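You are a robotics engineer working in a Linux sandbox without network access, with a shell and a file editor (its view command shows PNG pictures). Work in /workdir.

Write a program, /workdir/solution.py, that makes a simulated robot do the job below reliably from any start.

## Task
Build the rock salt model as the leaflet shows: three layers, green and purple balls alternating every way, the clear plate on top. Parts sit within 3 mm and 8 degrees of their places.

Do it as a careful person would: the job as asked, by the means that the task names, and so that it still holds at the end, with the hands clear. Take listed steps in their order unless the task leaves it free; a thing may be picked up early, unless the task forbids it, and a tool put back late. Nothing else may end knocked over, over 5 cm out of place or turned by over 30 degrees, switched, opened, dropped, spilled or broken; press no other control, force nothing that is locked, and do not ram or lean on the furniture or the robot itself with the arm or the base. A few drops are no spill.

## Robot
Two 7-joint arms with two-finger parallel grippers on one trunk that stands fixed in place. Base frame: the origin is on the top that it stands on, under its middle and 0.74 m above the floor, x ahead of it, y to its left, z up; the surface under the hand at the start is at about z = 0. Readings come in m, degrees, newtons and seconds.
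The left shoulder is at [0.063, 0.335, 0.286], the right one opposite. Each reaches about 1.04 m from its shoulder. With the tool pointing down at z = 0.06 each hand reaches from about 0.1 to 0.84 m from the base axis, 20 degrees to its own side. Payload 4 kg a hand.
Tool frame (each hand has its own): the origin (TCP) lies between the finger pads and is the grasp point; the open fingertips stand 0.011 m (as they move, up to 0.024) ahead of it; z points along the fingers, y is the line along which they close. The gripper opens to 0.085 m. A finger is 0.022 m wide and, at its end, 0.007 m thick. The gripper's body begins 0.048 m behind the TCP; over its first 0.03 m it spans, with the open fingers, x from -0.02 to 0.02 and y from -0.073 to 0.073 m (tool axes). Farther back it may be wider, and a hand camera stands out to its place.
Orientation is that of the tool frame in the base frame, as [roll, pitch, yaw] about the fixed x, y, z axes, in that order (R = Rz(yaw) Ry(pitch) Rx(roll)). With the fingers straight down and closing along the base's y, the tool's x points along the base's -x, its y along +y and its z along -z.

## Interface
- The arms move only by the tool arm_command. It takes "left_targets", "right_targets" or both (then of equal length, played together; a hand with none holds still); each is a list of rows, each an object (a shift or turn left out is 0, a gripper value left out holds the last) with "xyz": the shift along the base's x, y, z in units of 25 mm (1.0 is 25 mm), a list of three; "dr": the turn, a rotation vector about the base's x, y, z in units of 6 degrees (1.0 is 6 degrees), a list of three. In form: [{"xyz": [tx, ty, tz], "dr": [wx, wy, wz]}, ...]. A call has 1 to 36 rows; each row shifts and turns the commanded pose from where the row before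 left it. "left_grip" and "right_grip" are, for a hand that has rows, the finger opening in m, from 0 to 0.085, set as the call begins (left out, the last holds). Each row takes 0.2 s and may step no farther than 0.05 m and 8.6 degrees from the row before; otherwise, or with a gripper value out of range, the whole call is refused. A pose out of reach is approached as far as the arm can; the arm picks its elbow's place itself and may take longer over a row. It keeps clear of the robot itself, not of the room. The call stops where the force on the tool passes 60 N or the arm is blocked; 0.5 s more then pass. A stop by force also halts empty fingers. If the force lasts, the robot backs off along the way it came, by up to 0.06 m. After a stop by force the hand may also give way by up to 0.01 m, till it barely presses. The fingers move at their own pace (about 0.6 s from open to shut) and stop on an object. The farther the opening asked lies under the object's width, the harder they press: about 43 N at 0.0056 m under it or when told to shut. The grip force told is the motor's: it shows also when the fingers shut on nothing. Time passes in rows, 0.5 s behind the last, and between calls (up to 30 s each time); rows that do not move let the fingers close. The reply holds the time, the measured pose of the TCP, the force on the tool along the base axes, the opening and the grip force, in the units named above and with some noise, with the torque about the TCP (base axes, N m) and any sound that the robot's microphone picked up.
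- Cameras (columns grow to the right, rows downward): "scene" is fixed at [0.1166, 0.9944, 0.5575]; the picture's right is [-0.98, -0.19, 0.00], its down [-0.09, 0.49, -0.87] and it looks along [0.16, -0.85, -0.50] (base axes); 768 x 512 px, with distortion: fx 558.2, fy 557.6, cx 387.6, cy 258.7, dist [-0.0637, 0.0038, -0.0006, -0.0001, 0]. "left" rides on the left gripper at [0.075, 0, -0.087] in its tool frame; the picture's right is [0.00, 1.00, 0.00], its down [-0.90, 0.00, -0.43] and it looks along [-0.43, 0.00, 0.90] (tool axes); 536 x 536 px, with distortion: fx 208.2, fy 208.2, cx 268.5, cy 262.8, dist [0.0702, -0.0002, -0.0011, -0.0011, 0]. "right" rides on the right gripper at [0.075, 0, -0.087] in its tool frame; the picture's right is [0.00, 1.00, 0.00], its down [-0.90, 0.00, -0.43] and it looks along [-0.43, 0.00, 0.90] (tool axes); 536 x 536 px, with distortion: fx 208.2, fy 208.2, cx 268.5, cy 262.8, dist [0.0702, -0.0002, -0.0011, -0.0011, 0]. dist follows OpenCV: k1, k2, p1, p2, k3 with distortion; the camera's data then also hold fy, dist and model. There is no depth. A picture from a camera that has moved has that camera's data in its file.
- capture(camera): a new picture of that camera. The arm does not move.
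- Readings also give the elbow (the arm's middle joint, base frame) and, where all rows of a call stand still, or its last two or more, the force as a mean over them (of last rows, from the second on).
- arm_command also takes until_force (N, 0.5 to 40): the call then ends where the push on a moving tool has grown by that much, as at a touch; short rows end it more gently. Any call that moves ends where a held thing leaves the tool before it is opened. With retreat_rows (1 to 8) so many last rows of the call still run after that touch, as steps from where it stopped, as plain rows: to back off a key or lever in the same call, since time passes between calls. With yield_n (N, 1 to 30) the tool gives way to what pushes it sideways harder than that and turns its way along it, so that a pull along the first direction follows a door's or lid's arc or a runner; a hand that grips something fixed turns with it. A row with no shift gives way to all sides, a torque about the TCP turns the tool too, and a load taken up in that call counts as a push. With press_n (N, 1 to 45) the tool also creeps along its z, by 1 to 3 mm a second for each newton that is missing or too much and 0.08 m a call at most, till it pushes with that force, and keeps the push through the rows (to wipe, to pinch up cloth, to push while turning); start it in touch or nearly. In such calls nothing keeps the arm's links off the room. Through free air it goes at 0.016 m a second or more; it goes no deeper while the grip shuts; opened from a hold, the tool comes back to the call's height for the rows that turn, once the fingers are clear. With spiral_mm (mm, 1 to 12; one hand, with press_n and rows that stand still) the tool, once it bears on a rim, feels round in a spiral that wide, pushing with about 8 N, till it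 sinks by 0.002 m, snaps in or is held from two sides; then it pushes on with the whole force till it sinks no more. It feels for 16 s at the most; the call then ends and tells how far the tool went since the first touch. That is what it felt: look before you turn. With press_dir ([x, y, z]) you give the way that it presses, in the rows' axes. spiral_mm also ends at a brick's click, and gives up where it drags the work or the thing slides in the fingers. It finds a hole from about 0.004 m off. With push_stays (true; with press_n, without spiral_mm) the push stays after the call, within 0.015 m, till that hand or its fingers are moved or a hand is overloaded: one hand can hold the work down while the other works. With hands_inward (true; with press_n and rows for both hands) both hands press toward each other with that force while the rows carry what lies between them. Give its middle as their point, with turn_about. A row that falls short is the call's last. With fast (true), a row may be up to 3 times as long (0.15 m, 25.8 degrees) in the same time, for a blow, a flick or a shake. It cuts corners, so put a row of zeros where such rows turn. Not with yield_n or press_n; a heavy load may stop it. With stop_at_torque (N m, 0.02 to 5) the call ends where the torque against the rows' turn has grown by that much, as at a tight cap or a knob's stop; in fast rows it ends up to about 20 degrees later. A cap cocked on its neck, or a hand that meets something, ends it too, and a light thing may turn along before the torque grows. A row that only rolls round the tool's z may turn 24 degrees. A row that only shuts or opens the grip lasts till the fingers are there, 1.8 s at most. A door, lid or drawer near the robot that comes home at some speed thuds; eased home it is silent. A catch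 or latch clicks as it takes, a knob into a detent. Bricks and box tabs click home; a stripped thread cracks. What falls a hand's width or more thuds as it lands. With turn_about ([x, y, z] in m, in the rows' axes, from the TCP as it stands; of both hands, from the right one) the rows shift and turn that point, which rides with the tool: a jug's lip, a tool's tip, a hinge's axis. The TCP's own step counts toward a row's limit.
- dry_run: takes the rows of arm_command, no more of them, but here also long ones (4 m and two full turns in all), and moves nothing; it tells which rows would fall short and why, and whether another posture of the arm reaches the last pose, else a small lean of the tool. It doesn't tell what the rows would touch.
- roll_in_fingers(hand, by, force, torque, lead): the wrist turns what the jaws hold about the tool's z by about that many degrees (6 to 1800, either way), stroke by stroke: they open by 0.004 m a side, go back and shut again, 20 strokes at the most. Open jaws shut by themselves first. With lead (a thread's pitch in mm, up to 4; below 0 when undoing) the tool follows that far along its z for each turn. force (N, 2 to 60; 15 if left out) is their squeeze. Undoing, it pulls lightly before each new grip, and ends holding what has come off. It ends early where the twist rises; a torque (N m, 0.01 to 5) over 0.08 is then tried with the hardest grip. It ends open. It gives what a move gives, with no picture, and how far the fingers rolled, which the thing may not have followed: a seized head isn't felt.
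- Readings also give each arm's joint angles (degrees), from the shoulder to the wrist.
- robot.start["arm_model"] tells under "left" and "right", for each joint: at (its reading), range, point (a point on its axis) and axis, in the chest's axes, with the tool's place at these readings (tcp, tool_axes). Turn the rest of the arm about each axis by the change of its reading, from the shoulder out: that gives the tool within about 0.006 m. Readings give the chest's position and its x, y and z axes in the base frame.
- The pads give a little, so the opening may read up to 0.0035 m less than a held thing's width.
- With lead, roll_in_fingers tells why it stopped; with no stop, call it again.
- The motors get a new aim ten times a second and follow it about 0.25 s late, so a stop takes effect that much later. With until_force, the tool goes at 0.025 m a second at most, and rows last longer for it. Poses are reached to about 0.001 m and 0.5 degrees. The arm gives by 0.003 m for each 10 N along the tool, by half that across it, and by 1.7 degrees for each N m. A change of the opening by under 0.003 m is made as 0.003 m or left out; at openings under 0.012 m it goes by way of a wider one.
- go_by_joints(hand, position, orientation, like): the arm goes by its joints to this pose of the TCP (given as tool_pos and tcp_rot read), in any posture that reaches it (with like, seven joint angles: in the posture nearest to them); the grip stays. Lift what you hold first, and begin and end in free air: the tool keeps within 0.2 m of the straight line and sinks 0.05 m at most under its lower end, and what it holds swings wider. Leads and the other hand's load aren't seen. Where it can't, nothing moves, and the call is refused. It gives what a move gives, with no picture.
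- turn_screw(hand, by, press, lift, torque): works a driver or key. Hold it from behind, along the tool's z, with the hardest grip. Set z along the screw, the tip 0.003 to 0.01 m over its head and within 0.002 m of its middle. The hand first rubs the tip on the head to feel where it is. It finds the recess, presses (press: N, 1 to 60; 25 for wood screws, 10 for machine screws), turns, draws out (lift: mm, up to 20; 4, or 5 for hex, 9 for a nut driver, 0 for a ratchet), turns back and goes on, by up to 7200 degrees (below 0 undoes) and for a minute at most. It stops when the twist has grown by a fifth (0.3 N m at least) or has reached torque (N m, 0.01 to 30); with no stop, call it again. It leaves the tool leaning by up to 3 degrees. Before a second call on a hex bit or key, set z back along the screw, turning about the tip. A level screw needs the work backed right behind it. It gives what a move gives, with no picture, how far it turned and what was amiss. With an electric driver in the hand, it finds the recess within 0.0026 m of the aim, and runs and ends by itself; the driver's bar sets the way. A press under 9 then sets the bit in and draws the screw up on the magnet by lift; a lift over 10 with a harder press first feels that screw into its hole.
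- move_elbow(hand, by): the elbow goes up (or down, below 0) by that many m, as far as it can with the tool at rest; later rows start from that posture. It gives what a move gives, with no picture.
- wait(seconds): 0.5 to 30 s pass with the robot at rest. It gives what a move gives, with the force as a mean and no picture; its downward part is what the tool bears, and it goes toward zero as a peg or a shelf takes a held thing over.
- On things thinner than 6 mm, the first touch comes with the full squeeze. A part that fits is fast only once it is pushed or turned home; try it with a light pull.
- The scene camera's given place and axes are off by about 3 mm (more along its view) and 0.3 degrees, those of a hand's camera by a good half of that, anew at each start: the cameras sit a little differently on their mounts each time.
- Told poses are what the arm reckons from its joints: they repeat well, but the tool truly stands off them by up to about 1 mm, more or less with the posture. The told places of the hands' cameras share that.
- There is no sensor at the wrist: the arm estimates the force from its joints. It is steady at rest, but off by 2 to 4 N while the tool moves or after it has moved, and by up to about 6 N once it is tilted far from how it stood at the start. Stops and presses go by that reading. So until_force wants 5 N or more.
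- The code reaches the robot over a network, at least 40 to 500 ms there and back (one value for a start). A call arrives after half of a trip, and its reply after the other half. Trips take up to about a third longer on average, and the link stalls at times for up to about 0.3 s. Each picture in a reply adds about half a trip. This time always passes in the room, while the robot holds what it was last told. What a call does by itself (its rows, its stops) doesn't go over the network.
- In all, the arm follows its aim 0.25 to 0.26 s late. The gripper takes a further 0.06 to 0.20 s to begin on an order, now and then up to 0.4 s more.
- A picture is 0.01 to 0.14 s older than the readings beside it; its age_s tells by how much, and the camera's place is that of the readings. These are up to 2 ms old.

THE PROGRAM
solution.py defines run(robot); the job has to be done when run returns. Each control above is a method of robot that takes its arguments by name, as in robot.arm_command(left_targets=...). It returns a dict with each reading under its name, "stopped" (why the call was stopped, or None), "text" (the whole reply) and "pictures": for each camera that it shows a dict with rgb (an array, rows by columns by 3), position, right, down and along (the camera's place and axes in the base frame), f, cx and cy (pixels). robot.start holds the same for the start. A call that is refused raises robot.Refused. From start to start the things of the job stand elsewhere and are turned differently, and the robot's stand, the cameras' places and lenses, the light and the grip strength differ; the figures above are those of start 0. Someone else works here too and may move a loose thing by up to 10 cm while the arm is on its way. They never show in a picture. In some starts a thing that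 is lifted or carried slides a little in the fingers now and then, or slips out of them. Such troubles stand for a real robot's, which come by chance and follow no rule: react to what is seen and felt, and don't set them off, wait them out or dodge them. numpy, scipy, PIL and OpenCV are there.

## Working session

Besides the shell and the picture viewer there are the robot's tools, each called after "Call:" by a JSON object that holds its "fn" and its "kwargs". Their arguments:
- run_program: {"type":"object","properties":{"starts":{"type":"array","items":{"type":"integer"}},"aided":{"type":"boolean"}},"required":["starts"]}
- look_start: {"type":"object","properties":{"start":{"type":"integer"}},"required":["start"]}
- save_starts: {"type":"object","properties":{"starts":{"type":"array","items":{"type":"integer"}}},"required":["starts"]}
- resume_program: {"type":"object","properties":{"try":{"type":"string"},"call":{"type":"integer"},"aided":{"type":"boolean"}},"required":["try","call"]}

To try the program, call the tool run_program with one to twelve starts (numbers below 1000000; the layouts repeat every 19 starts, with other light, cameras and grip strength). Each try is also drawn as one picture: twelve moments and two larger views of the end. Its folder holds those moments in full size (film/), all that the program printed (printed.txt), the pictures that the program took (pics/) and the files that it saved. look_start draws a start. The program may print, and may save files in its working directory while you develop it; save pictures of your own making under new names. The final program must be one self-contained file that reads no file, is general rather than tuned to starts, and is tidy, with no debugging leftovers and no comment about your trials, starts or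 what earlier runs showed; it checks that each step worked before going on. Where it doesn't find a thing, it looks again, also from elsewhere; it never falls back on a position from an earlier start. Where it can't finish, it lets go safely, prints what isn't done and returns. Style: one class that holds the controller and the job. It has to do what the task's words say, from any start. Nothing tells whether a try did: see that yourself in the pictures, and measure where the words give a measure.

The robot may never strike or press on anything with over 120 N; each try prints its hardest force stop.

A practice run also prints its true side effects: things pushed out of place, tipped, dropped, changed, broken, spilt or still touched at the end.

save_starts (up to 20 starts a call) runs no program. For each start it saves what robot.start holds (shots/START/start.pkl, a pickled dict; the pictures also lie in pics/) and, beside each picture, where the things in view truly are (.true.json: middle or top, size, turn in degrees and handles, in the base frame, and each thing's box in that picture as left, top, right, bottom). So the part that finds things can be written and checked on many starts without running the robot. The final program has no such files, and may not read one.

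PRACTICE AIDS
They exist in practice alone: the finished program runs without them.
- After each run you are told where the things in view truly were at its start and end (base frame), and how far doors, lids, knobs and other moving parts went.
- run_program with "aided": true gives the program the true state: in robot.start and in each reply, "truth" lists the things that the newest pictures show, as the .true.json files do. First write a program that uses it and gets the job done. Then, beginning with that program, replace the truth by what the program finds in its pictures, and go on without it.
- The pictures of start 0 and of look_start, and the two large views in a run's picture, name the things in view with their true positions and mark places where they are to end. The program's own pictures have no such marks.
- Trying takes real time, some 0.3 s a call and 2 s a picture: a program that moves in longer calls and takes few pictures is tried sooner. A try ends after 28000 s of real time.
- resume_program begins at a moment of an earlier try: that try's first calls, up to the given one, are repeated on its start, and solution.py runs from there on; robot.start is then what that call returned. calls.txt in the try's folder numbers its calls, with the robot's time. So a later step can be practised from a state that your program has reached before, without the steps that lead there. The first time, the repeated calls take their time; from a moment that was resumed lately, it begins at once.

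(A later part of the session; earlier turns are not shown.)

Call:
{"fn": "run_program", "kwargs": {"starts": [190,191,192,193,194,195,196,197,198,199,200,201]}}

```text
start 190: the program ran to its end; ended at 803 s after 427 calls; force stops 0; side effects: none; picture: runs/034_start190/film.png
truly, at the start (base frame, m): lattice base middle [0.382, 0.17, 0.083], turned -170.0 degrees; green chloride ball middle [0.187, -0.154, 0.022], turned 67.0 degrees; purple sodium ball middle [0.371, -0.046, 0.022], turned -86.0 degrees; green chloride ball middle [0.35, -0.24, 0.022], turned -17.0 degrees; purple sodium ball middle [0.385, -0.004, 0.022], turned 99.0 degrees; purple sodium ball middle [0.303, 0.032, 0.034], turned -64.0 degrees; green chloride ball middle [0.421, 0.05, 0.022], turned -144.0 degrees; purple sodium ball middle [0.208, 0.238, 0.022], turned -84.0 degrees; green chloride ball middle [0.184, 0.173, 0.022], turned 148.0 degrees; green chloride ball middle [0.28, 0.539, 0.022], turned 121.0 degrees; purple sodium ball middle [0.237, 0.134, 0.022], turned 110.0 degrees; green chloride ball middle [0.15, 0.497, 0.022], turned -93.0 degrees; purple sodium ball middle [0.328, 0.277, 0.022], turned 90.0 degrees; top plate middle [0.147, 0.005, 0.014], turned 165.0 degrees; peg board middle [0.295, -0.03, 0.014], turned -90.0 degrees; leaflet middle [0.622, 0.185, 0.133], turned -95.0 degrees
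truly, at the end (base frame, m): lattice base middle [0.382, 0.17, 0.083], turned -170.0 degrees; green chloride ball middle [0.4, 0.195, 0.13], turned -134.0 degrees; purple sodium ball middle [0.357, 0.188, 0.042], turned 139.0 degrees; green chloride ball middle [0.364, 0.145, 0.042], turned 165.0 degrees; purple sodium ball middle [0.408, 0.152, 0.042], turned -19.0 degrees; purple sodium ball middle [0.4, 0.196, 0.086], turned 162.0 degrees; green chloride ball middle [0.4, 0.195, 0.042], turned -7.0 degrees; purple sodium ball middle [0.356, 0.188, 0.13], turned 62.0 degrees; green chloride ball middle [0.357, 0.188, 0.086], turned -20.0 degrees; green chloride ball middle [0.408, 0.152, 0.086], turned 67.0 degrees; purple sodium ball middle [0.364, 0.144, 0.086], turned 82.0 degrees; green chloride ball middle [0.365, 0.145, 0.13], turned 125.0 degrees; purple sodium ball middle [0.407, 0.152, 0.13], turned -95.0 degrees; top plate middle [0.382, 0.17, 0.165], turned -170.0 degrees; collection rack middle [0.355, -0.755, 0.042], turned -90.0 degrees; peg board middle [0.242, 0.432, 0.014], turned -75.0 degrees
green: not held
purple: in place
purple: in place
green: in place
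green: in place
purple: in place
purple: in place
green: in place
green: in place
purple: in place
purple: in place
green: in place
green: in place
plate: in place
The model is built.

start 191: the program ran to its end; ended at 955 s after 413 calls; force stops 0; side effects: none; picture: runs/034_start191/film.png
truly, at the start (base frame, m): lattice base middle [0.402, -0.076, 0.083], turned -100.0 degrees; green chloride ball middle [0.384, -0.233, 0.022], turned 25.0 degrees; purple sodium ball middle [0.27, -0.072, 0.022], turned 153.0 degrees; green chloride ball middle [0.453, -0.309, 0.022], turned -111.0 degrees; purple sodium ball middle [0.246, -0.173, 0.022], turned 138.0 degrees; purple sodium ball middle [0.327, -0.421, 0.011], turned 7.0 degrees; green chloride ball middle [0.416, -0.457, 0.022], turned 44.0 degrees; purple sodium ball middle [0.377, 0.105, 0.034], turned 51.0 degrees; green chloride ball middle [0.42, 0.038, 0.022], turned 145.0 degrees; green chloride ball middle [0.274, 0.056, 0.022], turned 89.0 degrees; purple sodium ball middle [0.276, -0.03, 0.022], turned 46.0 degrees; green chloride ball middle [0.444, 0.14, 0.022], turned -20.0 degrees; purple sodium ball middle [0.302, 0.263, 0.022], turned -102.0 degrees; top plate middle [0.135, -0.462, 0.014], turned 97.0 degrees; peg board middle [0.32, -0.3, 0.014], turned -83.0 degrees; peg board middle [0.344, 0.132, 0.014], turned -91.0 degrees
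truly, at the end (base frame, m): lattice base middle [0.402, -0.076, 0.083], turned -100.0 degrees; green chloride ball middle [0.377, -0.093, 0.086], turned -115.0 degrees; purple sodium ball middle [0.428, -0.058, 0.042], turned -19.0 degrees; green chloride ball middle [0.42, -0.101, 0.13], turned 165.0 degrees; purple sodium ball middle [0.376, -0.094, 0.042], turned -62.0 degrees; purple sodium ball middle [0.377, -0.094, 0.13], turned 170.0 degrees; green chloride ball middle [0.384, -0.051, 0.13], turned -161.0 degrees; purple sodium ball middle [0.385, -0.05, 0.086], turned -150.0 degrees; green chloride ball middle [0.421, -0.101, 0.042], turned 86.0 degrees; green chloride ball middle [0.428, -0.058, 0.086], turned 93.0 degrees; purple sodium ball middle [0.42, -0.101, 0.086], turned 50.0 degrees; green chloride ball middle [0.384, -0.05, 0.042], turned -4.0 degrees; purple sodium ball middle [0.428, -0.057, 0.13], turned 171.0 degrees; top plate middle [0.403, -0.076, 0.165], turned -10.0 degrees; peg board middle [0.32, -0.3, 0.014], turned -83.0 degrees
purple: in place
purple: in place
green: in place
green: in place
purple: in place
green: in place
purple: in place
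green: in place
green: in place
purple: in place
green: in place
purple: in place
plate: in place
The model is built.

start 192: the program ran to its end; ended at 571 s after 306 calls; force stops 0; side effects: none; picture: runs/034_start192/film.png
truly, at the start (base frame, m): lattice base middle [0.447, -0.004, 0.083], turned 101.0 degrees; green chloride ball middle [0.347, -0.159, 0.034], turned -9.0 degrees; purple sodium ball middle [0.223, 0.061, 0.022], turned -91.0 degrees; green chloride ball middle [0.23, -0.249, 0.022], turned 130.0 degrees; purple sodium ball middle [0.28, -0.187, 0.022], turned 38.0 degrees; purple sodium ball middle [0.233, -0.183, 0.022], turned -141.0 degrees; green chloride ball middle [0.433, -0.21, 0.022], turned 54.0 degrees; purple sodium ball middle [0.397, 0.319, 0.022], turned -36.0 degrees; green chloride ball middle [0.465, 0.171, 0.022], turned 61.0 degrees; green chloride ball middle [0.399, 0.118, 0.022], turned 68.0 degrees; purple sodium ball middle [0.34, -0.058, 0.022], turned -94.0 degrees; green chloride ball middle [0.261, 0.291, 0.034], turned -56.0 degrees; purple sodium ball middle [0.426, 0.245, 0.022], turned -68.0 degrees; top plate middle [0.4, -0.337, 0.014], turned 38.0 degrees; peg board middle [0.345, -0.18, 0.014], turned -90.0 degrees; leaflet middle [0.686, -0.015, 0.133], turned -90.0 degrees
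truly, at the end (base frame, m): lattice base middle [0.447, -0.004, 0.083], turned 101.0 degrees; green chloride ball middle [0.422, 0.014, 0.042], turned -25.0 degrees; purple sodium ball middle [0.429, -0.03, 0.13], turned 174.0 degrees; green chloride ball middle [0.429, -0.03, 0.086], turned 43.0 degrees; purple sodium ball middle [0.465, 0.021, 0.13], turned 64.0 degrees; purple sodium ball middle [0.464, 0.021, 0.042], turned 50.0 degrees; green chloride ball middle [0.465, 0.021, 0.086], turned -134.0 degrees; purple sodium ball middle [0.422, 0.013, 0.086], turned -107.0 degrees; green chloride ball middle [0.473, -0.022, 0.042], turned -34.0 degrees; green chloride ball middle [0.473, -0.022, 0.13], turned 66.0 degrees; purple sodium ball middle [0.429, -0.029, 0.042], turned 85.0 degrees; green chloride ball middle [0.422, 0.014, 0.13], turned 120.0 degrees; purple sodium ball middle [0.473, -0.022, 0.086], turned -169.0 degrees; top plate middle [0.446, -0.004, 0.165], turned -170.0 degrees
purple: in place
purple: in place
green: in place
green: in place
green: in place
green: in place
purple: in place
purple: in place
green: in place
purple: in place
green: in place
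purple: in place
plate: in place
The model is built.

start 193: the program ran to its end; ended at 655 s after 348 calls; force stops 0; side effects: none; picture: runs/034_start193/film.png
truly, at the start (base frame, m): lattice base middle [0.359, 0.066, 0.083], turned 173.0 degrees; green chloride ball middle [0.207, -0.075, 0.022], turned 110.0 degrees; purple sodium ball middle [0.221, -0.212, 0.022], turned -11.0 degrees; green chloride ball middle [0.196, -0.131, 0.022], turned 6.0 degrees; purple sodium ball middle [0.394, -0.152, 0.022], turned 60.0 degrees; purple sodium ball middle [0.182, -0.204, 0.022], turned -112.0 degrees; green chloride ball middle [0.333, -0.047, 0.015], turned 1.0 degrees; purple sodium ball middle [0.389, 0.395, 0.022], turned 57.0 degrees; green chloride ball middle [0.38, 0.207, 0.022], turned -90.0 degrees; green chloride ball middle [0.228, 0.103, 0.022], turned -29.0 degrees; purple sodium ball middle [0.288, 0.39, 0.022], turned 1.0 degrees; green chloride ball middle [0.169, 0.115, 0.022], turned -173.0 degrees; purple sodium ball middle [0.17, 0.049, 0.022], turned 95.0 degrees; top plate middle [0.304, -0.381, 0.014], turned 64.0 degrees; leaflet middle [0.576, 0.142, 0.133], turned -83.0 degrees; peg board middle [0.295, 0.29, 0.014], turned -90.0 degrees
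truly, at the end (base frame, m): lattice base middle [0.359, 0.066, 0.083], turned 173.0 degrees; green chloride ball middle [0.335, 0.047, 0.13], turned -75.0 degrees; purple sodium ball middle [0.335, 0.047, 0.086], turned -134.0 degrees; green chloride ball middle [0.34, 0.09, 0.086], turned -70.0 degrees; purple sodium ball middle [0.339, 0.091, 0.042], turned -122.0 degrees; purple sodium ball middle [0.384, 0.085, 0.086], turned -67.0 degrees; green chloride ball middle [0.383, 0.086, 0.13], turned 43.0 degrees; purple sodium ball middle [0.378, 0.042, 0.13], turned 141.0 degrees; green chloride ball middle [0.334, 0.046, 0.042], turned -70.0 degrees; green chloride ball middle [0.382, 0.086, 0.042], turned 70.0 degrees; purple sodium ball middle [0.34, 0.091, 0.13], turned -44.0 degrees; green chloride ball middle [0.378, 0.042, 0.086], turned -6.0 degrees; purple sodium ball middle [0.378, 0.042, 0.042], turned -18.0 degrees; top plate middle [0.358, 0.067, 0.165], turned 174.0 degrees; collection rack middle [0.355, -0.855, 0.042], turned -90.0 degrees; peg board middle [0.295, 0.29, 0.014], turned -90.0 degrees
green: in place
green: in place
purple: in place
purple: in place
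green: in place
green: in place
purple: in place
purple: in place
green: in place
purple: in place
purple: in place
green: in place
plate: in place
The model is built.

start 194: the program ran to its end; ended at 743 s after 349 calls; force stops 0; side effects: none; picture: runs/034_start194/film.png
truly, at the start (base frame, m): lattice base middle [0.387, 0.131, 0.083], turned 93.0 degrees; green chloride ball middle [0.384, -0.24, 0.022], turned 163.0 degrees; purple sodium ball middle [0.311, -0.066, 0.034], turned -54.0 degrees; green chloride ball middle [0.242, -0.106, 0.022], turned 61.0 degrees; purple sodium ball middle [0.355, -0.049, 0.034], turned -88.0 degrees; purple sodium ball middle [0.454, -0.115, 0.022], turned 144.0 degrees; green chloride ball middle [0.302, -0.242, 0.022], turned 105.0 degrees; purple sodium ball middle [0.293, 0.434, 0.034], turned 20.0 degrees; green chloride ball middle [0.226, 0.268, 0.022], turned 146.0 degrees; green chloride ball middle [0.244, 0.168, 0.022], turned 15.0 degrees; purple sodium ball middle [0.252, 0.217, 0.022], turned -112.0 degrees; green chloride ball middle [0.445, 0.374, 0.022], turned -150.0 degrees; purple sodium ball middle [0.456, 0.314, 0.022], turned -70.0 degrees; top plate middle [0.134, 0.018, 0.014], turned 20.0 degrees; leaflet middle [0.626, 0.169, 0.133], turned -98.0 degrees; peg board middle [0.33, 0.357, 0.014], turned -87.0 degrees
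truly, at the end (base frame, m): lattice base middle [0.387, 0.131, 0.083], turned 93.0 degrees; green chloride ball middle [0.408, 0.154, 0.086], turned -105.0 degrees; purple sodium ball middle [0.41, 0.11, 0.086], turned 90.0 degrees; green chloride ball middle [0.41, 0.11, 0.13], turned 153.0 degrees; purple sodium ball middle [0.364, 0.152, 0.086], turned -125.0 degrees; purple sodium ball middle [0.365, 0.108, 0.042], turned -36.0 degrees; green chloride ball middle [0.363, 0.152, 0.13], turned -162.0 degrees; purple sodium ball middle [0.408, 0.155, 0.13], turned 157.0 degrees; green chloride ball middle [0.41, 0.11, 0.042], turned 71.0 degrees; green chloride ball middle [0.364, 0.152, 0.042], turned -145.0 degrees; purple sodium ball middle [0.408, 0.155, 0.042], turned 150.0 degrees; green chloride ball middle [0.367, 0.108, 0.086], turned 45.0 degrees; purple sodium ball middle [0.366, 0.108, 0.13], turned 114.0 degrees; top plate middle [0.386, 0.132, 0.165], turned -87.0 degrees; peg board middle [0.33, 0.357, 0.014], turned -87.0 degrees; collection rack middle [0.405, -0.805, 0.042], turned -90.0 degrees
green: in place
purple: in place
green: in place
purple: in place
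purple: in place
purple: in place
green: in place
green: in place
green: in place
green: in place
purple: in place
purple: in place
plate: not held
plate: in place
The model is built.

start 195: the program ran to its end; ended at 898 s after 441 calls; force stops 0; side effects: none; picture: runs/034_start195/film.png
truly, at the start (base frame, m): lattice base middle [0.339, 0.141, 0.083], turned -87.0 degrees; green chloride ball middle [0.137, 0.134, 0.022], turned -22.0 degrees; purple sodium ball middle [0.361, -0.06, 0.022], turned 26.0 degrees; green chloride ball middle [0.229, -0.037, 0.034], turned -42.0 degrees; purple sodium ball middle [0.275, -0.255, 0.022], turned 164.0 degrees; purple sodium ball middle [0.353, 0.014, 0.022], turned 25.0 degrees; green chloride ball middle [0.204, 0.074, 0.022], turned -167.0 degrees; purple sodium ball middle [0.345, 0.36, 0.022], turned -161.0 degrees; green chloride ball middle [0.154, 0.363, 0.022], turned -118.0 degrees; purple sodium ball middle [0.136, 0.212, 0.022], turned -14.0 degrees; green chloride ball middle [0.321, 0.259, 0.022], turned -119.0 degrees; purple sodium ball middle [0.214, 0.225, 0.022], turned 54.0 degrees; top plate middle [0.137, -0.187, 0.014], turned 73.0 degrees; leaflet middle [0.563, 0.108, 0.133], turned -83.0 degrees; peg board middle [0.245, -0.03, 0.014], turned -90.0 degrees; peg board middle [0.245, 0.39, 0.014], turned -90.0 degrees
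truly, at the end (base frame, m): lattice base middle [0.339, 0.141, 0.083], turned -87.0 degrees; green chloride ball middle [0.36, 0.164, 0.086], turned -27.0 degrees; purple sodium ball middle [0.319, 0.118, 0.042], turned -167.0 degrees; green chloride ball middle [0.362, 0.12, 0.042], turned 66.0 degrees; purple sodium ball middle [0.316, 0.162, 0.086], turned 62.0 degrees; purple sodium ball middle [0.362, 0.12, 0.086], turned 37.0 degrees; green chloride ball middle [0.318, 0.118, 0.086], turned 156.0 degrees; purple sodium ball middle [0.36, 0.164, 0.13], turned -169.0 degrees; green chloride ball middle [0.362, 0.12, 0.13], turned 3.0 degrees; green chloride ball middle [0.315, 0.161, 0.13], turned 75.0 degrees; purple sodium ball middle [0.318, 0.118, 0.13], turned 146.0 degrees; green chloride ball middle [0.315, 0.162, 0.042], turned -28.0 degrees; purple sodium ball middle [0.36, 0.164, 0.042], turned 153.0 degrees; top plate middle [0.339, 0.14, 0.165], turned -86.0 degrees; collection rack middle [0.305, -0.755, 0.042], turned -90.0 degrees; peg board middle [0.245, 0.39, 0.014], turned -90.0 degrees
purple: in place
green: in place
green: not held
purple: in place
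green: in place
purple: in place
purple: in place
green: in place
green: in place
purple: in place
purple: in place
green: in place
green: in place
plate: in place
The model is built.

start 196: the program ran to its end; ended at 619 s after 308 calls; force stops 0; side effects: none; picture: runs/034_start196/film.png
truly, at the start (base frame, m): lattice base middle [0.271, 0.167, 0.083], turned 131.0 degrees; green chloride ball middle [0.196, -0.064, 0.022], turned 1.0 degrees; purple sodium ball middle [0.216, -0.266, 0.022], turned -93.0 degrees; green chloride ball middle [0.249, 0.03, 0.034], turned -179.0 degrees; purple sodium ball middle [0.396, 0.028, 0.022], turned -177.0 degrees; purple sodium ball middle [0.408, 0.319, 0.022], turned -75.0 degrees; green chloride ball middle [0.379, -0.073, 0.022], turned -107.0 degrees; purple sodium ball middle [0.379, 0.488, 0.022], turned -158.0 degrees; green chloride ball middle [0.4, 0.083, 0.022], turned 11.0 degrees; green chloride ball middle [0.277, 0.522, 0.022], turned 14.0 degrees; purple sodium ball middle [0.296, 0.415, 0.034], turned -19.0 degrees; green chloride ball middle [0.408, 0.24, 0.022], turned -154.0 degrees; purple sodium ball middle [0.422, 0.361, 0.022], turned 132.0 degrees; top plate middle [0.253, -0.193, 0.014], turned 10.0 degrees; peg board middle [0.293, -0.043, 0.014], turned -91.0 degrees; leaflet middle [0.562, 0.264, 0.133], turned -91.0 degrees
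truly, at the end (base frame, m): lattice base middle [0.271, 0.167, 0.083], turned 131.0 degrees; green chloride ball middle [0.272, 0.198, 0.086], turned 178.0 degrees; purple sodium ball middle [0.269, 0.136, 0.13], turned 127.0 degrees; green chloride ball middle [0.302, 0.165, 0.042], turned 70.0 degrees; purple sodium ball middle [0.272, 0.198, 0.042], turned 93.0 degrees; purple sodium ball middle [0.24, 0.169, 0.086], turned 101.0 degrees; green chloride ball middle [0.269, 0.136, 0.086], turned -47.0 degrees; purple sodium ball middle [0.268, 0.136, 0.042], turned 66.0 degrees; green chloride ball middle [0.24, 0.168, 0.042], turned -100.0 degrees; green chloride ball middle [0.24, 0.169, 0.13], turned -169.0 degrees; purple sodium ball middle [0.273, 0.197, 0.13], turned 80.0 degrees; green chloride ball middle [0.302, 0.164, 0.13], turned -8.0 degrees; purple sodium ball middle [0.302, 0.165, 0.086], turned 46.0 degrees; top plate middle [0.27, 0.167, 0.165], turned 131.0 degrees; collection rack middle [0.355, -0.755, 0.042], turned -90.0 degrees; peg board middle [0.234, 0.387, 0.014], turned -117.0 degrees
green: in place
purple: in place
green: in place
purple: in place
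green: in place
green: in place
purple: in place
purple: in place
green: in place
purple: in place
purple: in place
green: in place
plate: in place
The model is built.

start 197: the program ran to its end; ended at 767 s after 397 calls; force stops 0; side effects: none; picture: runs/034_start197/film.png
truly, at the start (base frame, m): lattice base middle [0.255, 0.18, 0.083], turned -90.0 degrees; green chloride ball middle [0.346, -0.082, 0.022], turned 82.0 degrees; purple sodium ball middle [0.164, 0.118, 0.022], turned -167.0 degrees; green chloride ball middle [0.149, 0.169, 0.022], turned 73.0 degrees; purple sodium ball middle [0.201, -0.27, 0.022], turned -59.0 degrees; purple sodium ball middle [0.146, 0.284, 0.022], turned 108.0 degrees; green chloride ball middle [0.338, -0.186, 0.022], turned -22.0 degrees; purple sodium ball middle [0.215, 0.283, 0.022], turned 8.0 degrees; green chloride ball middle [0.356, 0.142, 0.022], turned -165.0 degrees; green chloride ball middle [0.223, 0.434, 0.034], turned -49.0 degrees; purple sodium ball middle [0.166, 0.525, 0.022], turned -12.0 degrees; green chloride ball middle [0.361, 0.436, 0.022], turned -110.0 degrees; purple sodium ball middle [0.275, 0.527, 0.022], turned -54.0 degrees; top plate middle [0.121, 0.022, 0.014], turned 102.0 degrees; leaflet middle [0.546, 0.055, 0.133], turned -99.0 degrees; peg board middle [0.283, 0.005, 0.014], turned -95.0 degrees
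truly, at the end (base frame, m): lattice base middle [0.255, 0.18, 0.083], turned -90.0 degrees; green chloride ball middle [0.277, 0.202, 0.086], turned -27.0 degrees; purple sodium ball middle [0.277, 0.202, 0.042], turned 72.0 degrees; green chloride ball middle [0.276, 0.158, 0.042], turned 71.0 degrees; purple sodium ball middle [0.233, 0.202, 0.086], turned -53.0 degrees; purple sodium ball middle [0.233, 0.158, 0.13], turned 60.0 degrees; green chloride ball middle [0.233, 0.158, 0.086], turned -179.0 degrees; purple sodium ball middle [0.233, 0.158, 0.042], turned -130.0 degrees; green chloride ball middle [0.233, 0.202, 0.042], turned -1.0 degrees; green chloride ball middle [0.233, 0.202, 0.13], turned 106.0 degrees; purple sodium ball middle [0.277, 0.202, 0.13], turned 19.0 degrees; green chloride ball middle [0.277, 0.157, 0.13], turned 159.0 degrees; purple sodium ball middle [0.277, 0.157, 0.086], turned 115.0 degrees; top plate middle [0.255, 0.18, 0.165], turned 90.0 degrees; collection rack middle [0.305, -0.755, 0.042], turned -90.0 degrees; peg board middle [0.259, 0.407, 0.014], turned -92.0 degrees
green: in place
green: in place
purple: in place
purple: in place
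green: in place
green: in place
purple: in place
purple: in place
green: in place
green: in place
purple: in place
purple: in place
plate: in place
The model is built.

start 198: the program ran to its end; ended at 654 s after 372 calls; force stops 0; side effects: none; picture: runs/034_start198/film.png
truly, at the start (base frame, m): lattice base middle [0.282, 0.086, 0.083], turned 170.0 degrees; green chloride ball middle [0.273, -0.2, 0.034], turned -90.0 degrees; purple sodium ball middle [0.404, 0.02, 0.022], turned 47.0 degrees; green chloride ball middle [0.399, -0.07, 0.022], turned -3.0 degrees; purple sodium ball middle [0.191, -0.335, 0.022], turned -94.0 degrees; purple sodium ball middle [0.216, -0.168, 0.022], turned -93.0 degrees; green chloride ball middle [0.168, 0.113, 0.022], turned 49.0 degrees; purple sodium ball middle [0.402, 0.398, 0.022], turned -39.0 degrees; green chloride ball middle [0.374, 0.315, 0.022], turned -5.0 degrees; green chloride ball middle [0.247, 0.433, 0.022], turned -122.0 degrees; purple sodium ball middle [0.2, -0.041, 0.022], turned 24.0 degrees; green chloride ball middle [0.179, 0.387, 0.022], turned 18.0 degrees; purple sodium ball middle [0.196, 0.323, 0.022], turned -142.0 degrees; top plate middle [0.278, -0.377, 0.014], turned 23.0 degrees; leaflet middle [0.586, 0.079, 0.133], turned -74.0 degrees; peg board middle [0.301, -0.12, 0.014], turned -88.0 degrees
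truly, at the end (base frame, m): lattice base middle [0.282, 0.086, 0.083], turned 170.0 degrees; green chloride ball middle [0.299, 0.06, 0.086], turned -24.0 degrees; purple sodium ball middle [0.299, 0.06, 0.042], turned 44.0 degrees; green chloride ball middle [0.307, 0.104, 0.042], turned 89.0 degrees; purple sodium ball middle [0.264, 0.111, 0.13], turned 97.0 degrees; purple sodium ball middle [0.256, 0.068, 0.086], turned 90.0 degrees; green chloride ball middle [0.256, 0.068, 0.042], turned 45.0 degrees; purple sodium ball middle [0.307, 0.103, 0.086], turned -42.0 degrees; green chloride ball middle [0.264, 0.111, 0.086], turned -42.0 degrees; green chloride ball middle [0.257, 0.067, 0.13], turned 92.0 degrees; purple sodium ball middle [0.264, 0.111, 0.042], turned 108.0 degrees; green chloride ball middle [0.307, 0.103, 0.13], turned 32.0 degrees; purple sodium ball middle [0.3, 0.06, 0.13], turned -175.0 degrees; top plate middle [0.282, 0.086, 0.165], turned 80.0 degrees; collection rack middle [0.355, -0.855, 0.042], turned -90.0 degrees; peg board middle [0.295, 0.29, 0.014], turned -90.0 degrees
purple: in place
green: in place
green: in place
purple: in place
purple: in place
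purple: in place
green: in place
green: in place
green: in place
purple: in place
purple: in place
green: in place
plate: in place
The model is built.

start 199: the program ran to its end; ended at 619 s after 314 calls; force stops 0; side effects: none; picture: runs/034_start199/film.png
truly, at the start (base frame, m): lattice base middle [0.406, 0.033, 0.083], turned 2.0 degrees; green chloride ball middle [0.28, -0.086, 0.022], turned 52.0 degrees; purple sodium ball middle [0.221, -0.015, 0.022], turned -100.0 degrees; green chloride ball middle [0.462, -0.236, 0.022], turned 112.0 degrees; purple sodium ball middle [0.376, -0.134, 0.034], turned 139.0 degrees; purple sodium ball middle [0.427, -0.099, 0.022], turned -43.0 degrees; green chloride ball middle [0.266, -0.169, 0.022], turned 7.0 degrees; purple sodium ball middle [0.25, 0.063, 0.022], turned 110.0 degrees; green chloride ball middle [0.227, 0.147, 0.022], turned 50.0 degrees; green chloride ball middle [0.449, 0.235, 0.022], turned 63.0 degrees; purple sodium ball middle [0.335, 0.147, 0.022], turned 61.0 degrees; green chloride ball middle [0.264, 0.34, 0.022], turned -169.0 degrees; purple sodium ball middle [0.269, 0.285, 0.022], turned -13.0 degrees; top plate middle [0.398, -0.364, 0.014], turned 49.0 degrees; peg board middle [0.345, 0.24, 0.014], turned -90.0 degrees; peg board middle [0.345, -0.18, 0.014], turned -90.0 degrees
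truly, at the end (base frame, m): lattice base middle [0.406, 0.033, 0.083], turned 2.0 degrees; green chloride ball middle [0.383, 0.055, 0.086], turned -154.0 degrees; purple sodium ball middle [0.429, 0.011, 0.13], turned 173.0 degrees; green chloride ball middle [0.384, 0.01, 0.042], turned -149.0 degrees; purple sodium ball middle [0.427, 0.055, 0.086], turned 146.0 degrees; purple sodium ball middle [0.429, 0.012, 0.042], turned 116.0 degrees; green chloride ball middle [0.427, 0.055, 0.13], turned 68.0 degrees; purple sodium ball middle [0.383, 0.054, 0.042], turned -151.0 degrees; green chloride ball middle [0.427, 0.055, 0.042], turned 144.0 degrees; green chloride ball middle [0.429, 0.012, 0.086], turned -9.0 degrees; purple sodium ball middle [0.383, 0.054, 0.13], turned -43.0 degrees; green chloride ball middle [0.384, 0.011, 0.13], turned 73.0 degrees; purple sodium ball middle [0.384, 0.01, 0.086], turned 27.0 degrees; top plate middle [0.406, 0.033, 0.165], turned 2.0 degrees
green: in place
purple: in place
purple: in place
green: in place
purple: in place
purple: in place
green: in place
green: in place
green: in place
purple: in place
purple: in place
green: in place
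plate: in place
The model is built.

start 200: the program ran to its end; ended at 801 s after 414 calls; force stops 0; side effects: none; picture: runs/034_start200/film.png
truly, at the start (base frame, m): lattice base middle [0.335, 0.063, 0.083], turned 89.0 degrees; green chloride ball middle [0.146, 0.012, 0.022], turned -11.0 degrees; purple sodium ball middle [0.122, 0.057, 0.022], turned 173.0 degrees; green chloride ball middle [0.296, -0.352, 0.022], turned -91.0 degrees; purple sodium ball middle [0.334, 0.181, 0.022], turned -109.0 degrees; purple sodium ball middle [0.162, -0.36, 0.022], turned 80.0 degrees; green chloride ball middle [0.333, -0.119, 0.022], turned -88.0 degrees; purple sodium ball middle [0.212, 0.436, 0.022], turned 79.0 degrees; green chloride ball middle [0.373, -0.064, 0.022], turned -137.0 degrees; green chloride ball middle [0.165, 0.386, 0.022], turned -9.0 degrees; purple sodium ball middle [0.141, 0.21, 0.022], turned -102.0 degrees; green chloride ball middle [0.321, 0.227, 0.022], turned 7.0 degrees; purple sodium ball middle [0.156, 0.136, 0.022], turned -106.0 degrees; top plate middle [0.053, -0.188, 0.014], turned -100.0 degrees; leaflet middle [0.554, 0.131, 0.133], turned -91.0 degrees; peg board middle [0.245, -0.13, 0.014], turned -90.0 degrees
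truly, at the end (base frame, m): lattice base middle [0.335, 0.063, 0.083], turned 89.0 degrees; green chloride ball middle [0.357, 0.085, 0.086], turned -101.0 degrees; purple sodium ball middle [0.313, 0.086, 0.086], turned -1.0 degrees; green chloride ball middle [0.313, 0.085, 0.13], turned 89.0 degrees; purple sodium ball middle [0.357, 0.086, 0.042], turned -23.0 degrees; purple sodium ball middle [0.357, 0.085, 0.13], turned 147.0 degrees; green chloride ball middle [0.313, 0.042, 0.086], turned -72.0 degrees; purple sodium ball middle [0.312, 0.042, 0.13], turned -69.0 degrees; green chloride ball middle [0.357, 0.041, 0.042], turned 42.0 degrees; green chloride ball middle [0.357, 0.041, 0.13], turned -74.0 degrees; purple sodium ball middle [0.356, 0.041, 0.086], turned -130.0 degrees; green chloride ball middle [0.314, 0.086, 0.042], turned 146.0 degrees; purple sodium ball middle [0.312, 0.042, 0.042], turned -108.0 degrees; top plate middle [0.336, 0.064, 0.165], turned -91.0 degrees; collection rack middle [0.305, -0.855, 0.042], turned -90.0 degrees
purple: in place
purple: in place
green: in place
green: in place
purple: in place
green: in place
green: in place
purple: in place
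green: in place
purple: in place
green: in place
purple: in place
plate: in place
The model is built.

start 201: the program ran to its end; ended at 747 s after 393 calls; force stops 0; side effects: none; picture: runs/034_start201/film.png
truly, at the start (base frame, m): lattice base middle [0.333, 0.166, 0.083], turned -88.0 degrees; green chloride ball middle [0.469, 0.06, 0.022], turned 128.0 degrees; purple sodium ball middle [0.28, -0.247, 0.022], turned 42.0 degrees; green chloride ball middle [0.351, -0.259, 0.022], turned -168.0 degrees; purple sodium ball middle [0.451, -0.039, 0.022], turned -21.0 degrees; purple sodium ball middle [0.355, -0.026, 0.034], turned 26.0 degrees; green chloride ball middle [0.408, -0.146, 0.022], turned 92.0 degrees; purple sodium ball middle [0.443, 0.29, 0.022], turned 13.0 degrees; green chloride ball middle [0.317, 0.441, 0.022], turned 135.0 degrees; green chloride ball middle [0.217, 0.139, 0.022], turned 45.0 degrees; purple sodium ball middle [0.346, 0.349, 0.034], turned -74.0 degrees; green chloride ball middle [0.267, 0.291, 0.022], turned -60.0 degrees; purple sodium ball middle [0.267, 0.342, 0.022], turned -132.0 degrees; peg board middle [0.351, -0.046, 0.014], turned -101.0 degrees; leaflet middle [0.655, 0.182, 0.133], turned -87.0 degrees; peg board middle [0.345, 0.34, 0.014], turned -90.0 degrees
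truly, at the end (base frame, m): lattice base middle [0.333, 0.166, 0.083], turned -88.0 degrees; green chloride ball middle [0.309, 0.187, 0.042], turned -55.0 degrees; purple sodium ball middle [0.309, 0.187, 0.086], turned -64.0 degrees; green chloride ball middle [0.311, 0.143, 0.086], turned -142.0 degrees; purple sodium ball middle [0.353, 0.189, 0.042], turned -118.0 degrees; purple sodium ball middle [0.312, 0.143, 0.042], turned 148.0 degrees; green chloride ball middle [0.356, 0.144, 0.042], turned -98.0 degrees; purple sodium ball middle [0.356, 0.144, 0.086], turned -58.0 degrees; green chloride ball middle [0.355, 0.144, 0.13], turned 0.0 degrees; green chloride ball middle [0.31, 0.187, 0.13], turned 31.0 degrees; purple sodium ball middle [0.311, 0.143, 0.13], turned 126.0 degrees; green chloride ball middle [0.354, 0.188, 0.086], turned -12.0 degrees; purple sodium ball middle [0.354, 0.189, 0.13], turned -56.0 degrees; top plate middle [0.332, 0.166, 0.165], turned 92.0 degrees; collection rack middle [0.405, -0.805, 0.042], turned -90.0 degrees; peg board middle [0.345, 0.34, 0.014], turned -90.0 degrees
green: in place
purple: in place
purple: in place
green: in place
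green: in place
purple: in place
purple: in place
green: in place
purple: in place
purple: in place
green: in place
green: not held
green: in place
plate: in place
The model is built.
```

```bash
cd /workdir && cmp solution.py /tmp/solution_034.py && echo same; wc -l solution.py; python3 -m py_compile solution.py && echo compiles; grep -n "open(\|pickle\|truth\|imwrite\|\.save(" solution.py | head; grep -n "^class \|^def " solution.py | head -80
```

```text
same
1662 solution.py
compiles
79:def unit(v):
83:def dot(a, b):
87:def wrap(angle, period=360.0):
91:def bearing(v):
95:def level(angle):
101:def spin(angle):
106:def turn_by(vector):
111:def at_height(point, z):
115:def apart(a, b):
120:def angle_between(a, b):
124:def across(axis):
130:def ring(axis, count):
137:def make_pose(point, heading, lean=0.0, roll=0.0):
141:def shifted(pose, shift):
145:def raised(pose, z):
150:def drawn_back(pose, length):
154:def tool_axes(pose):
159:def pose_of(point, axes):
164:def near(a, b, distance, angle):
170:def read_pose(state, hand):
175:def reading_bias(state, hand):
181:def line(a, b, step=ROW_SHIFT):
187:def part_axes(axis, beside):
193:def held_axes(axis):
198:def upright(part):
202:def overturned(part):
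206:def grip_point(part):
211:def grip_width(part):
215:def rod_feet(base):
220:def seat(base, rod, layer):
224:def colour_at(rod, layer):
228:def fingertip(width):
233:def gripper_spheres(width):
255:def project(view, points):
269:def rays(view, pixels):
275:def sample(image, pixels):
283:def outline(view, centre, radius, count=32):
291:def paint(view, canvas, points, value):
299:def paint_capsule(view, canvas, start, end, radius, value):
306:def paint_post(view, canvas, foot, bottom, top, radius, value):
311:def open_area(view, tool, width):
322:def hiding(view, capsules):
330:def exposure(view, point):
335:def on_ray(view, point, z):
340:def make_view(picture, tool, width):
363:def mounted(view, mount):
371:def find_edges(view, points, outward, tint, step, reach):
392:def misfit(view, points, edges):
397:def settle(contours, start, spread, reaches):
424:def slab_rim(view, centre, axes, half, thick, count=22):
438:def disc_rim(view, centre, axis, radius, count):
448:def chart(views, z, shade, area, cell=0.003):
461:def match_shape(plan, regions, size, yaws):
478:def best_places(plan, score, turn, least, spacing, count):
487:def slab_regions(half_u, half_v, inner, outer):
494:def around(point, size):
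498:def spot_regions(inner, outer, gain):
504:def spot_leaflet(views):
520:def spot_boards(views, area):
526:def spot_bases(views, area):
532:def match_sheet(views, z, area):
538:def spot_plates(views, area):
545:def spot_balls(views, colour, area):
554:def leaflet_face(leaflet):
561:def fit_board(view, board):
569:def stack_capsules(base, stacks):
573:def coloured_rims(view, base, stacks):
584:def base_contours(view, guess, stacks):
601:def fit_base(view, base, stacks):
613:def fit_mount(views, base, stacks):
626:def draw_model(view, base, stacks):
648:def likeness(view, drawn, where, doubt=4):
655:def shows_more(view, base, stacks, rod):
664:def fit_sphere(views, colour, centre, spread, reaches, axis=None):
681:def beside_sleeve(view, colour, centre, axis):
689:def sleeve_score(view, colour, centre, axes):
737:def fit_axis(view, colour, centre, expected):
749:def fit_plate(views, centre, axes, spread, reaches):
765:def shows_knob(view, centre, axes):
773:def facing(view, plate):
```

```bash
cd /workdir && grep -n "^class " solution.py; sed -n 1,78p solution.py; tail -60 solution.py
```

```text
967:class RockSaltBuilder:
"""Builds the rock salt model: twelve balls threaded on four rods, layer by layer, then the top plate.

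Lengths are in metres and angles in degrees. A tool pose is [x, y, z, heading, lean, roll]: heading
is the bearing of the side that carries the camera, and lean tips the tool so that the camera rises.
"""
from itertools import product
from types import SimpleNamespace as Bag

import cv2
import numpy as np
from scipy.spatial.transform import Rotation

HANDS = ("left", "right")
OTHER = dict(zip(HANDS, reversed(HANDS)))
SIDE = {"left": 1.0, "right": -1.0}
UP = np.array([0.0, 0.0, 1.0])
FLIP = np.diag([1.0, -1.0, -1.0])

# The kit.
COLOURS = ("green", "purple")
RADIUS = {"green": 0.016, "purple": 0.011, "plate": 0.0105}  # where each part is gripped
SLEEVE_HALF, SLEEVE_RADIUS, BORE_RADIUS = 0.022, 0.0055, 0.0036
BASE_HALF, BASE_TOP, DOT_RADIUS = 0.0642, 0.020, 0.0141
PITCH, ROD_TOP, ROD_RADIUS, LAYERS = 0.044, 0.166, 0.0025, 3
PLATE_HALF, PLATE_THICK, HOLE_RADIUS = 0.0342, 0.004, 0.0026
KNOB_MIDDLE, KNOB_TOP, PLATE_SEAT = 0.02, 0.027, BASE_TOP + LAYERS * PITCH
BOARD_HALF, BOARD_TOP, PEG_TOP = np.array([0.085, 0.055]), 0.012, 0.028
PEGS = np.array([[x, y, 0.0] for x in (-0.056, 0.0, 0.056) for y in (-0.03, 0.03)])
LEAFLET_HALF, LEAFLET_DEPTH, LEAFLET_TOP = 0.21, 0.193, 0.265

# The robot's stand, as capsules (start, end, radius).
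STAND = (((0, 0, 0), (0, 0, 0.07), 0.055), ((0, 0, 0.05), (0.045, 0, 0.05), 0.038), ((-0.035, 0, 0.1), (-0.135, 0, 0.7), 0.03))

# Parts of the table, as (x, y) of two corners, and the wall that it stands against.
AREA = np.array([[-0.04, -0.68], [0.7, 0.68]])  # what is searched
AHEAD = np.array([[0.3, -0.68], [0.8, 0.68]])  # where the leaflet stands
INLAND = np.array([[0.18, -0.36], [0.45, 0.46]])  # where parts may be put down, well away from the edges
WALL = 0.7

RIM_POINTS = 64  # places at which a ball's outline is sought
GRAZING = 0.25  # sine of the angle under which the plate's outline no longer shows
EVIDENT = 0.15  # by how much pictures must favour a count of balls for it to be trusted

# The hands.
CAMERA_PLACE = np.array([0.075, 0.0, -0.087])
WIDE = 0.085
ROW_SHIFT, ROW_TURN = 0.035, 6.0  # how far the tool moves in one row
TRANSIT, HIGH = 0.23, 0.32  # TCP heights that clear the rods, and everything
GAP, SQUEEZE = 0.011, 0.007  # opening beyond a part's width, and grip under it
HOVER = 0.065  # length of the slow approach to a part
TOUCH = 7.0  # newtons that end a careful move
LOWEST = 0.124  # TCP height at which the palm still clears a rod's tip
PARK = (0.39, 0.56, 0.34, 35.0)
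# Places (x, y, z, heading) from which the left hand looks the table over; the right one mirrors them.
TOURS = (((0.30, 0.47, 0.33, 110.0), (0.33, 0.27, 0.33, 0.0), (0.28, 0.10, 0.33, -100.0)),
         ((0.26, 0.54, 0.33, 170.0), (0.42, 0.40, 0.33, 40.0), (0.42, 0.12, 0.33, -20.0), (0.22, 0.12, 0.33, -165.0)))

PATIENCE = 20  # rounds without progress after which the job is given up

# Ways to grip: the tool's lean, and how far the fingertips reach past the grip point (with a cost).
LEANS = (0, -10, 10, -20, 20, -28, 28, -36, 36, -44, 44)
DEPTHS = {0.012: 0.0, 0.0085: 0.15, 0.0055: 0.4}
# What a grip costs, by the lean at which the tool will then hold the part upright. A slight lean
# goes straight to the rods, a greater one needs a second grip, and beyond that it takes a third.
UPRIGHT_COSTS = {-50: 4.5, -44: 1.8, -20: 1.2, -10: 0.9, 0: 0.0, 10: 0.9, 20: 1.2, 44: 1.8, 64: 2.1, 71: 2.5, 74: 4.5}
# An overturned plate is gripped by two edges. It need only be stood steeply, as it then falls flat by itself.
RIGHTING_COSTS, STEEPEST = {-122: 4.5, -114: 2.0, 0: 1.0, 136: 2.0, 144: 4.5}, 70
NEW_SIDE = 100.0  # turn given to a part that can only be put down as it lay, so that other grips offer themselves
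# A ball that lies hard by something is gripped roughly, from any side, and first moved into the open.
ROUGH_SPAN, ROUGH_COST, ROUGH_SHIFTS = 2 * SLEEVE_HALF + 0.001, 5.0, (0.0, -0.004, 0.004)
# Where a part is sought between the fingers, from where it was last seen (tool frame).
SLIDES = np.array([[0, 0, 0], [0, 0, 7], [0, 0, 14], [0, 0, -7], [-7, 0, 0], [7, 0, 0]]) / 1000
# Offsets (towards the camera, sideways) at which a part is offered to the rods, one try after another.
NUDGES = ((0, 0), (0, 0), (0.003, 0), (-0.003, 0), (0, 0.003), (0, -0.003))


# ---------------------------------------------------------------- geometry

        """Takes the open hand back the way it came, and up."""
        if self.pose()[2] < TRANSIT - 0.03:
            self.go(drawn_back(self.pose(), 0.04), step=0.012)
        self.go(raised(self.pose(), TRANSIT))

    def park(self):
        self.travel(self.station(*PARK), grip=None if self.held else WIDE)

    def take_over(self, hand):
        """Makes that hand the one at work, with the other out of its way."""
        if self.hand not in (None, hand):
            self.park()
        self.hand = hand

        self.follow(np.array([self.pose()] * 2), grip=opening, still=3)

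    def release(self):
        if self.held:
            self.set_grip(self.held.span + GAP)
        self.held = None

    def grasp(self, part, span):
        """Shuts the fingers on a part, which is at most that wide between them and then rides with the tool."""
        self.set_grip(grip_width(part) - SQUEEZE)
        self.forget(part)
        pose = self.pose()
        axes = tool_axes(pose)
        _, beside, axis = part.axes.T @ axes
        self.held = Bag(kind=part.kind, width=grip_width(part), span=span, by_edges=overturned(part), taken=axes,
                        centre=(part.centre - pose[:3]) @ axes * [1, 0, 1], axes=held_axes(axis))
        if part.kind == "plate":
            self.capping = True
            self.held.axes = part_axes(unit(axis * [1, 0, 1]), [0.0, -1.0, 0.0] if self.held.by_edges else beside)

    def open_hand(self):
        """The hand's spheres as it lets the held part go."""
        return gripper_spheres(self.held.span + GAP)

    def carried(self):
        """The part in the hand, in the base frame."""
        pose = self.pose()
        axes = tool_axes(pose)
        return Bag(kind=self.held.kind, centre=pose[:3] + axes @ self.held.centre, axes=axes @ self.held.axes,
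                   checked=False, fallen=False)

    def holding(self):
        """Whether the part is still between the fingers; if it is gone, the table wants looking over."""
        if not self.held:
            return False
        fits = self.held.width - 0.005 < self.width() < self.held.span + 0.003
        if not fits or "left the" in (self.state["stopped"] or ""):
            print(f"{self.held.kind}: not held")
            self.release()
            self.unsure = True
        return bool(self.held)


def run(robot):
    RockSaltBuilder(robot).run()
```

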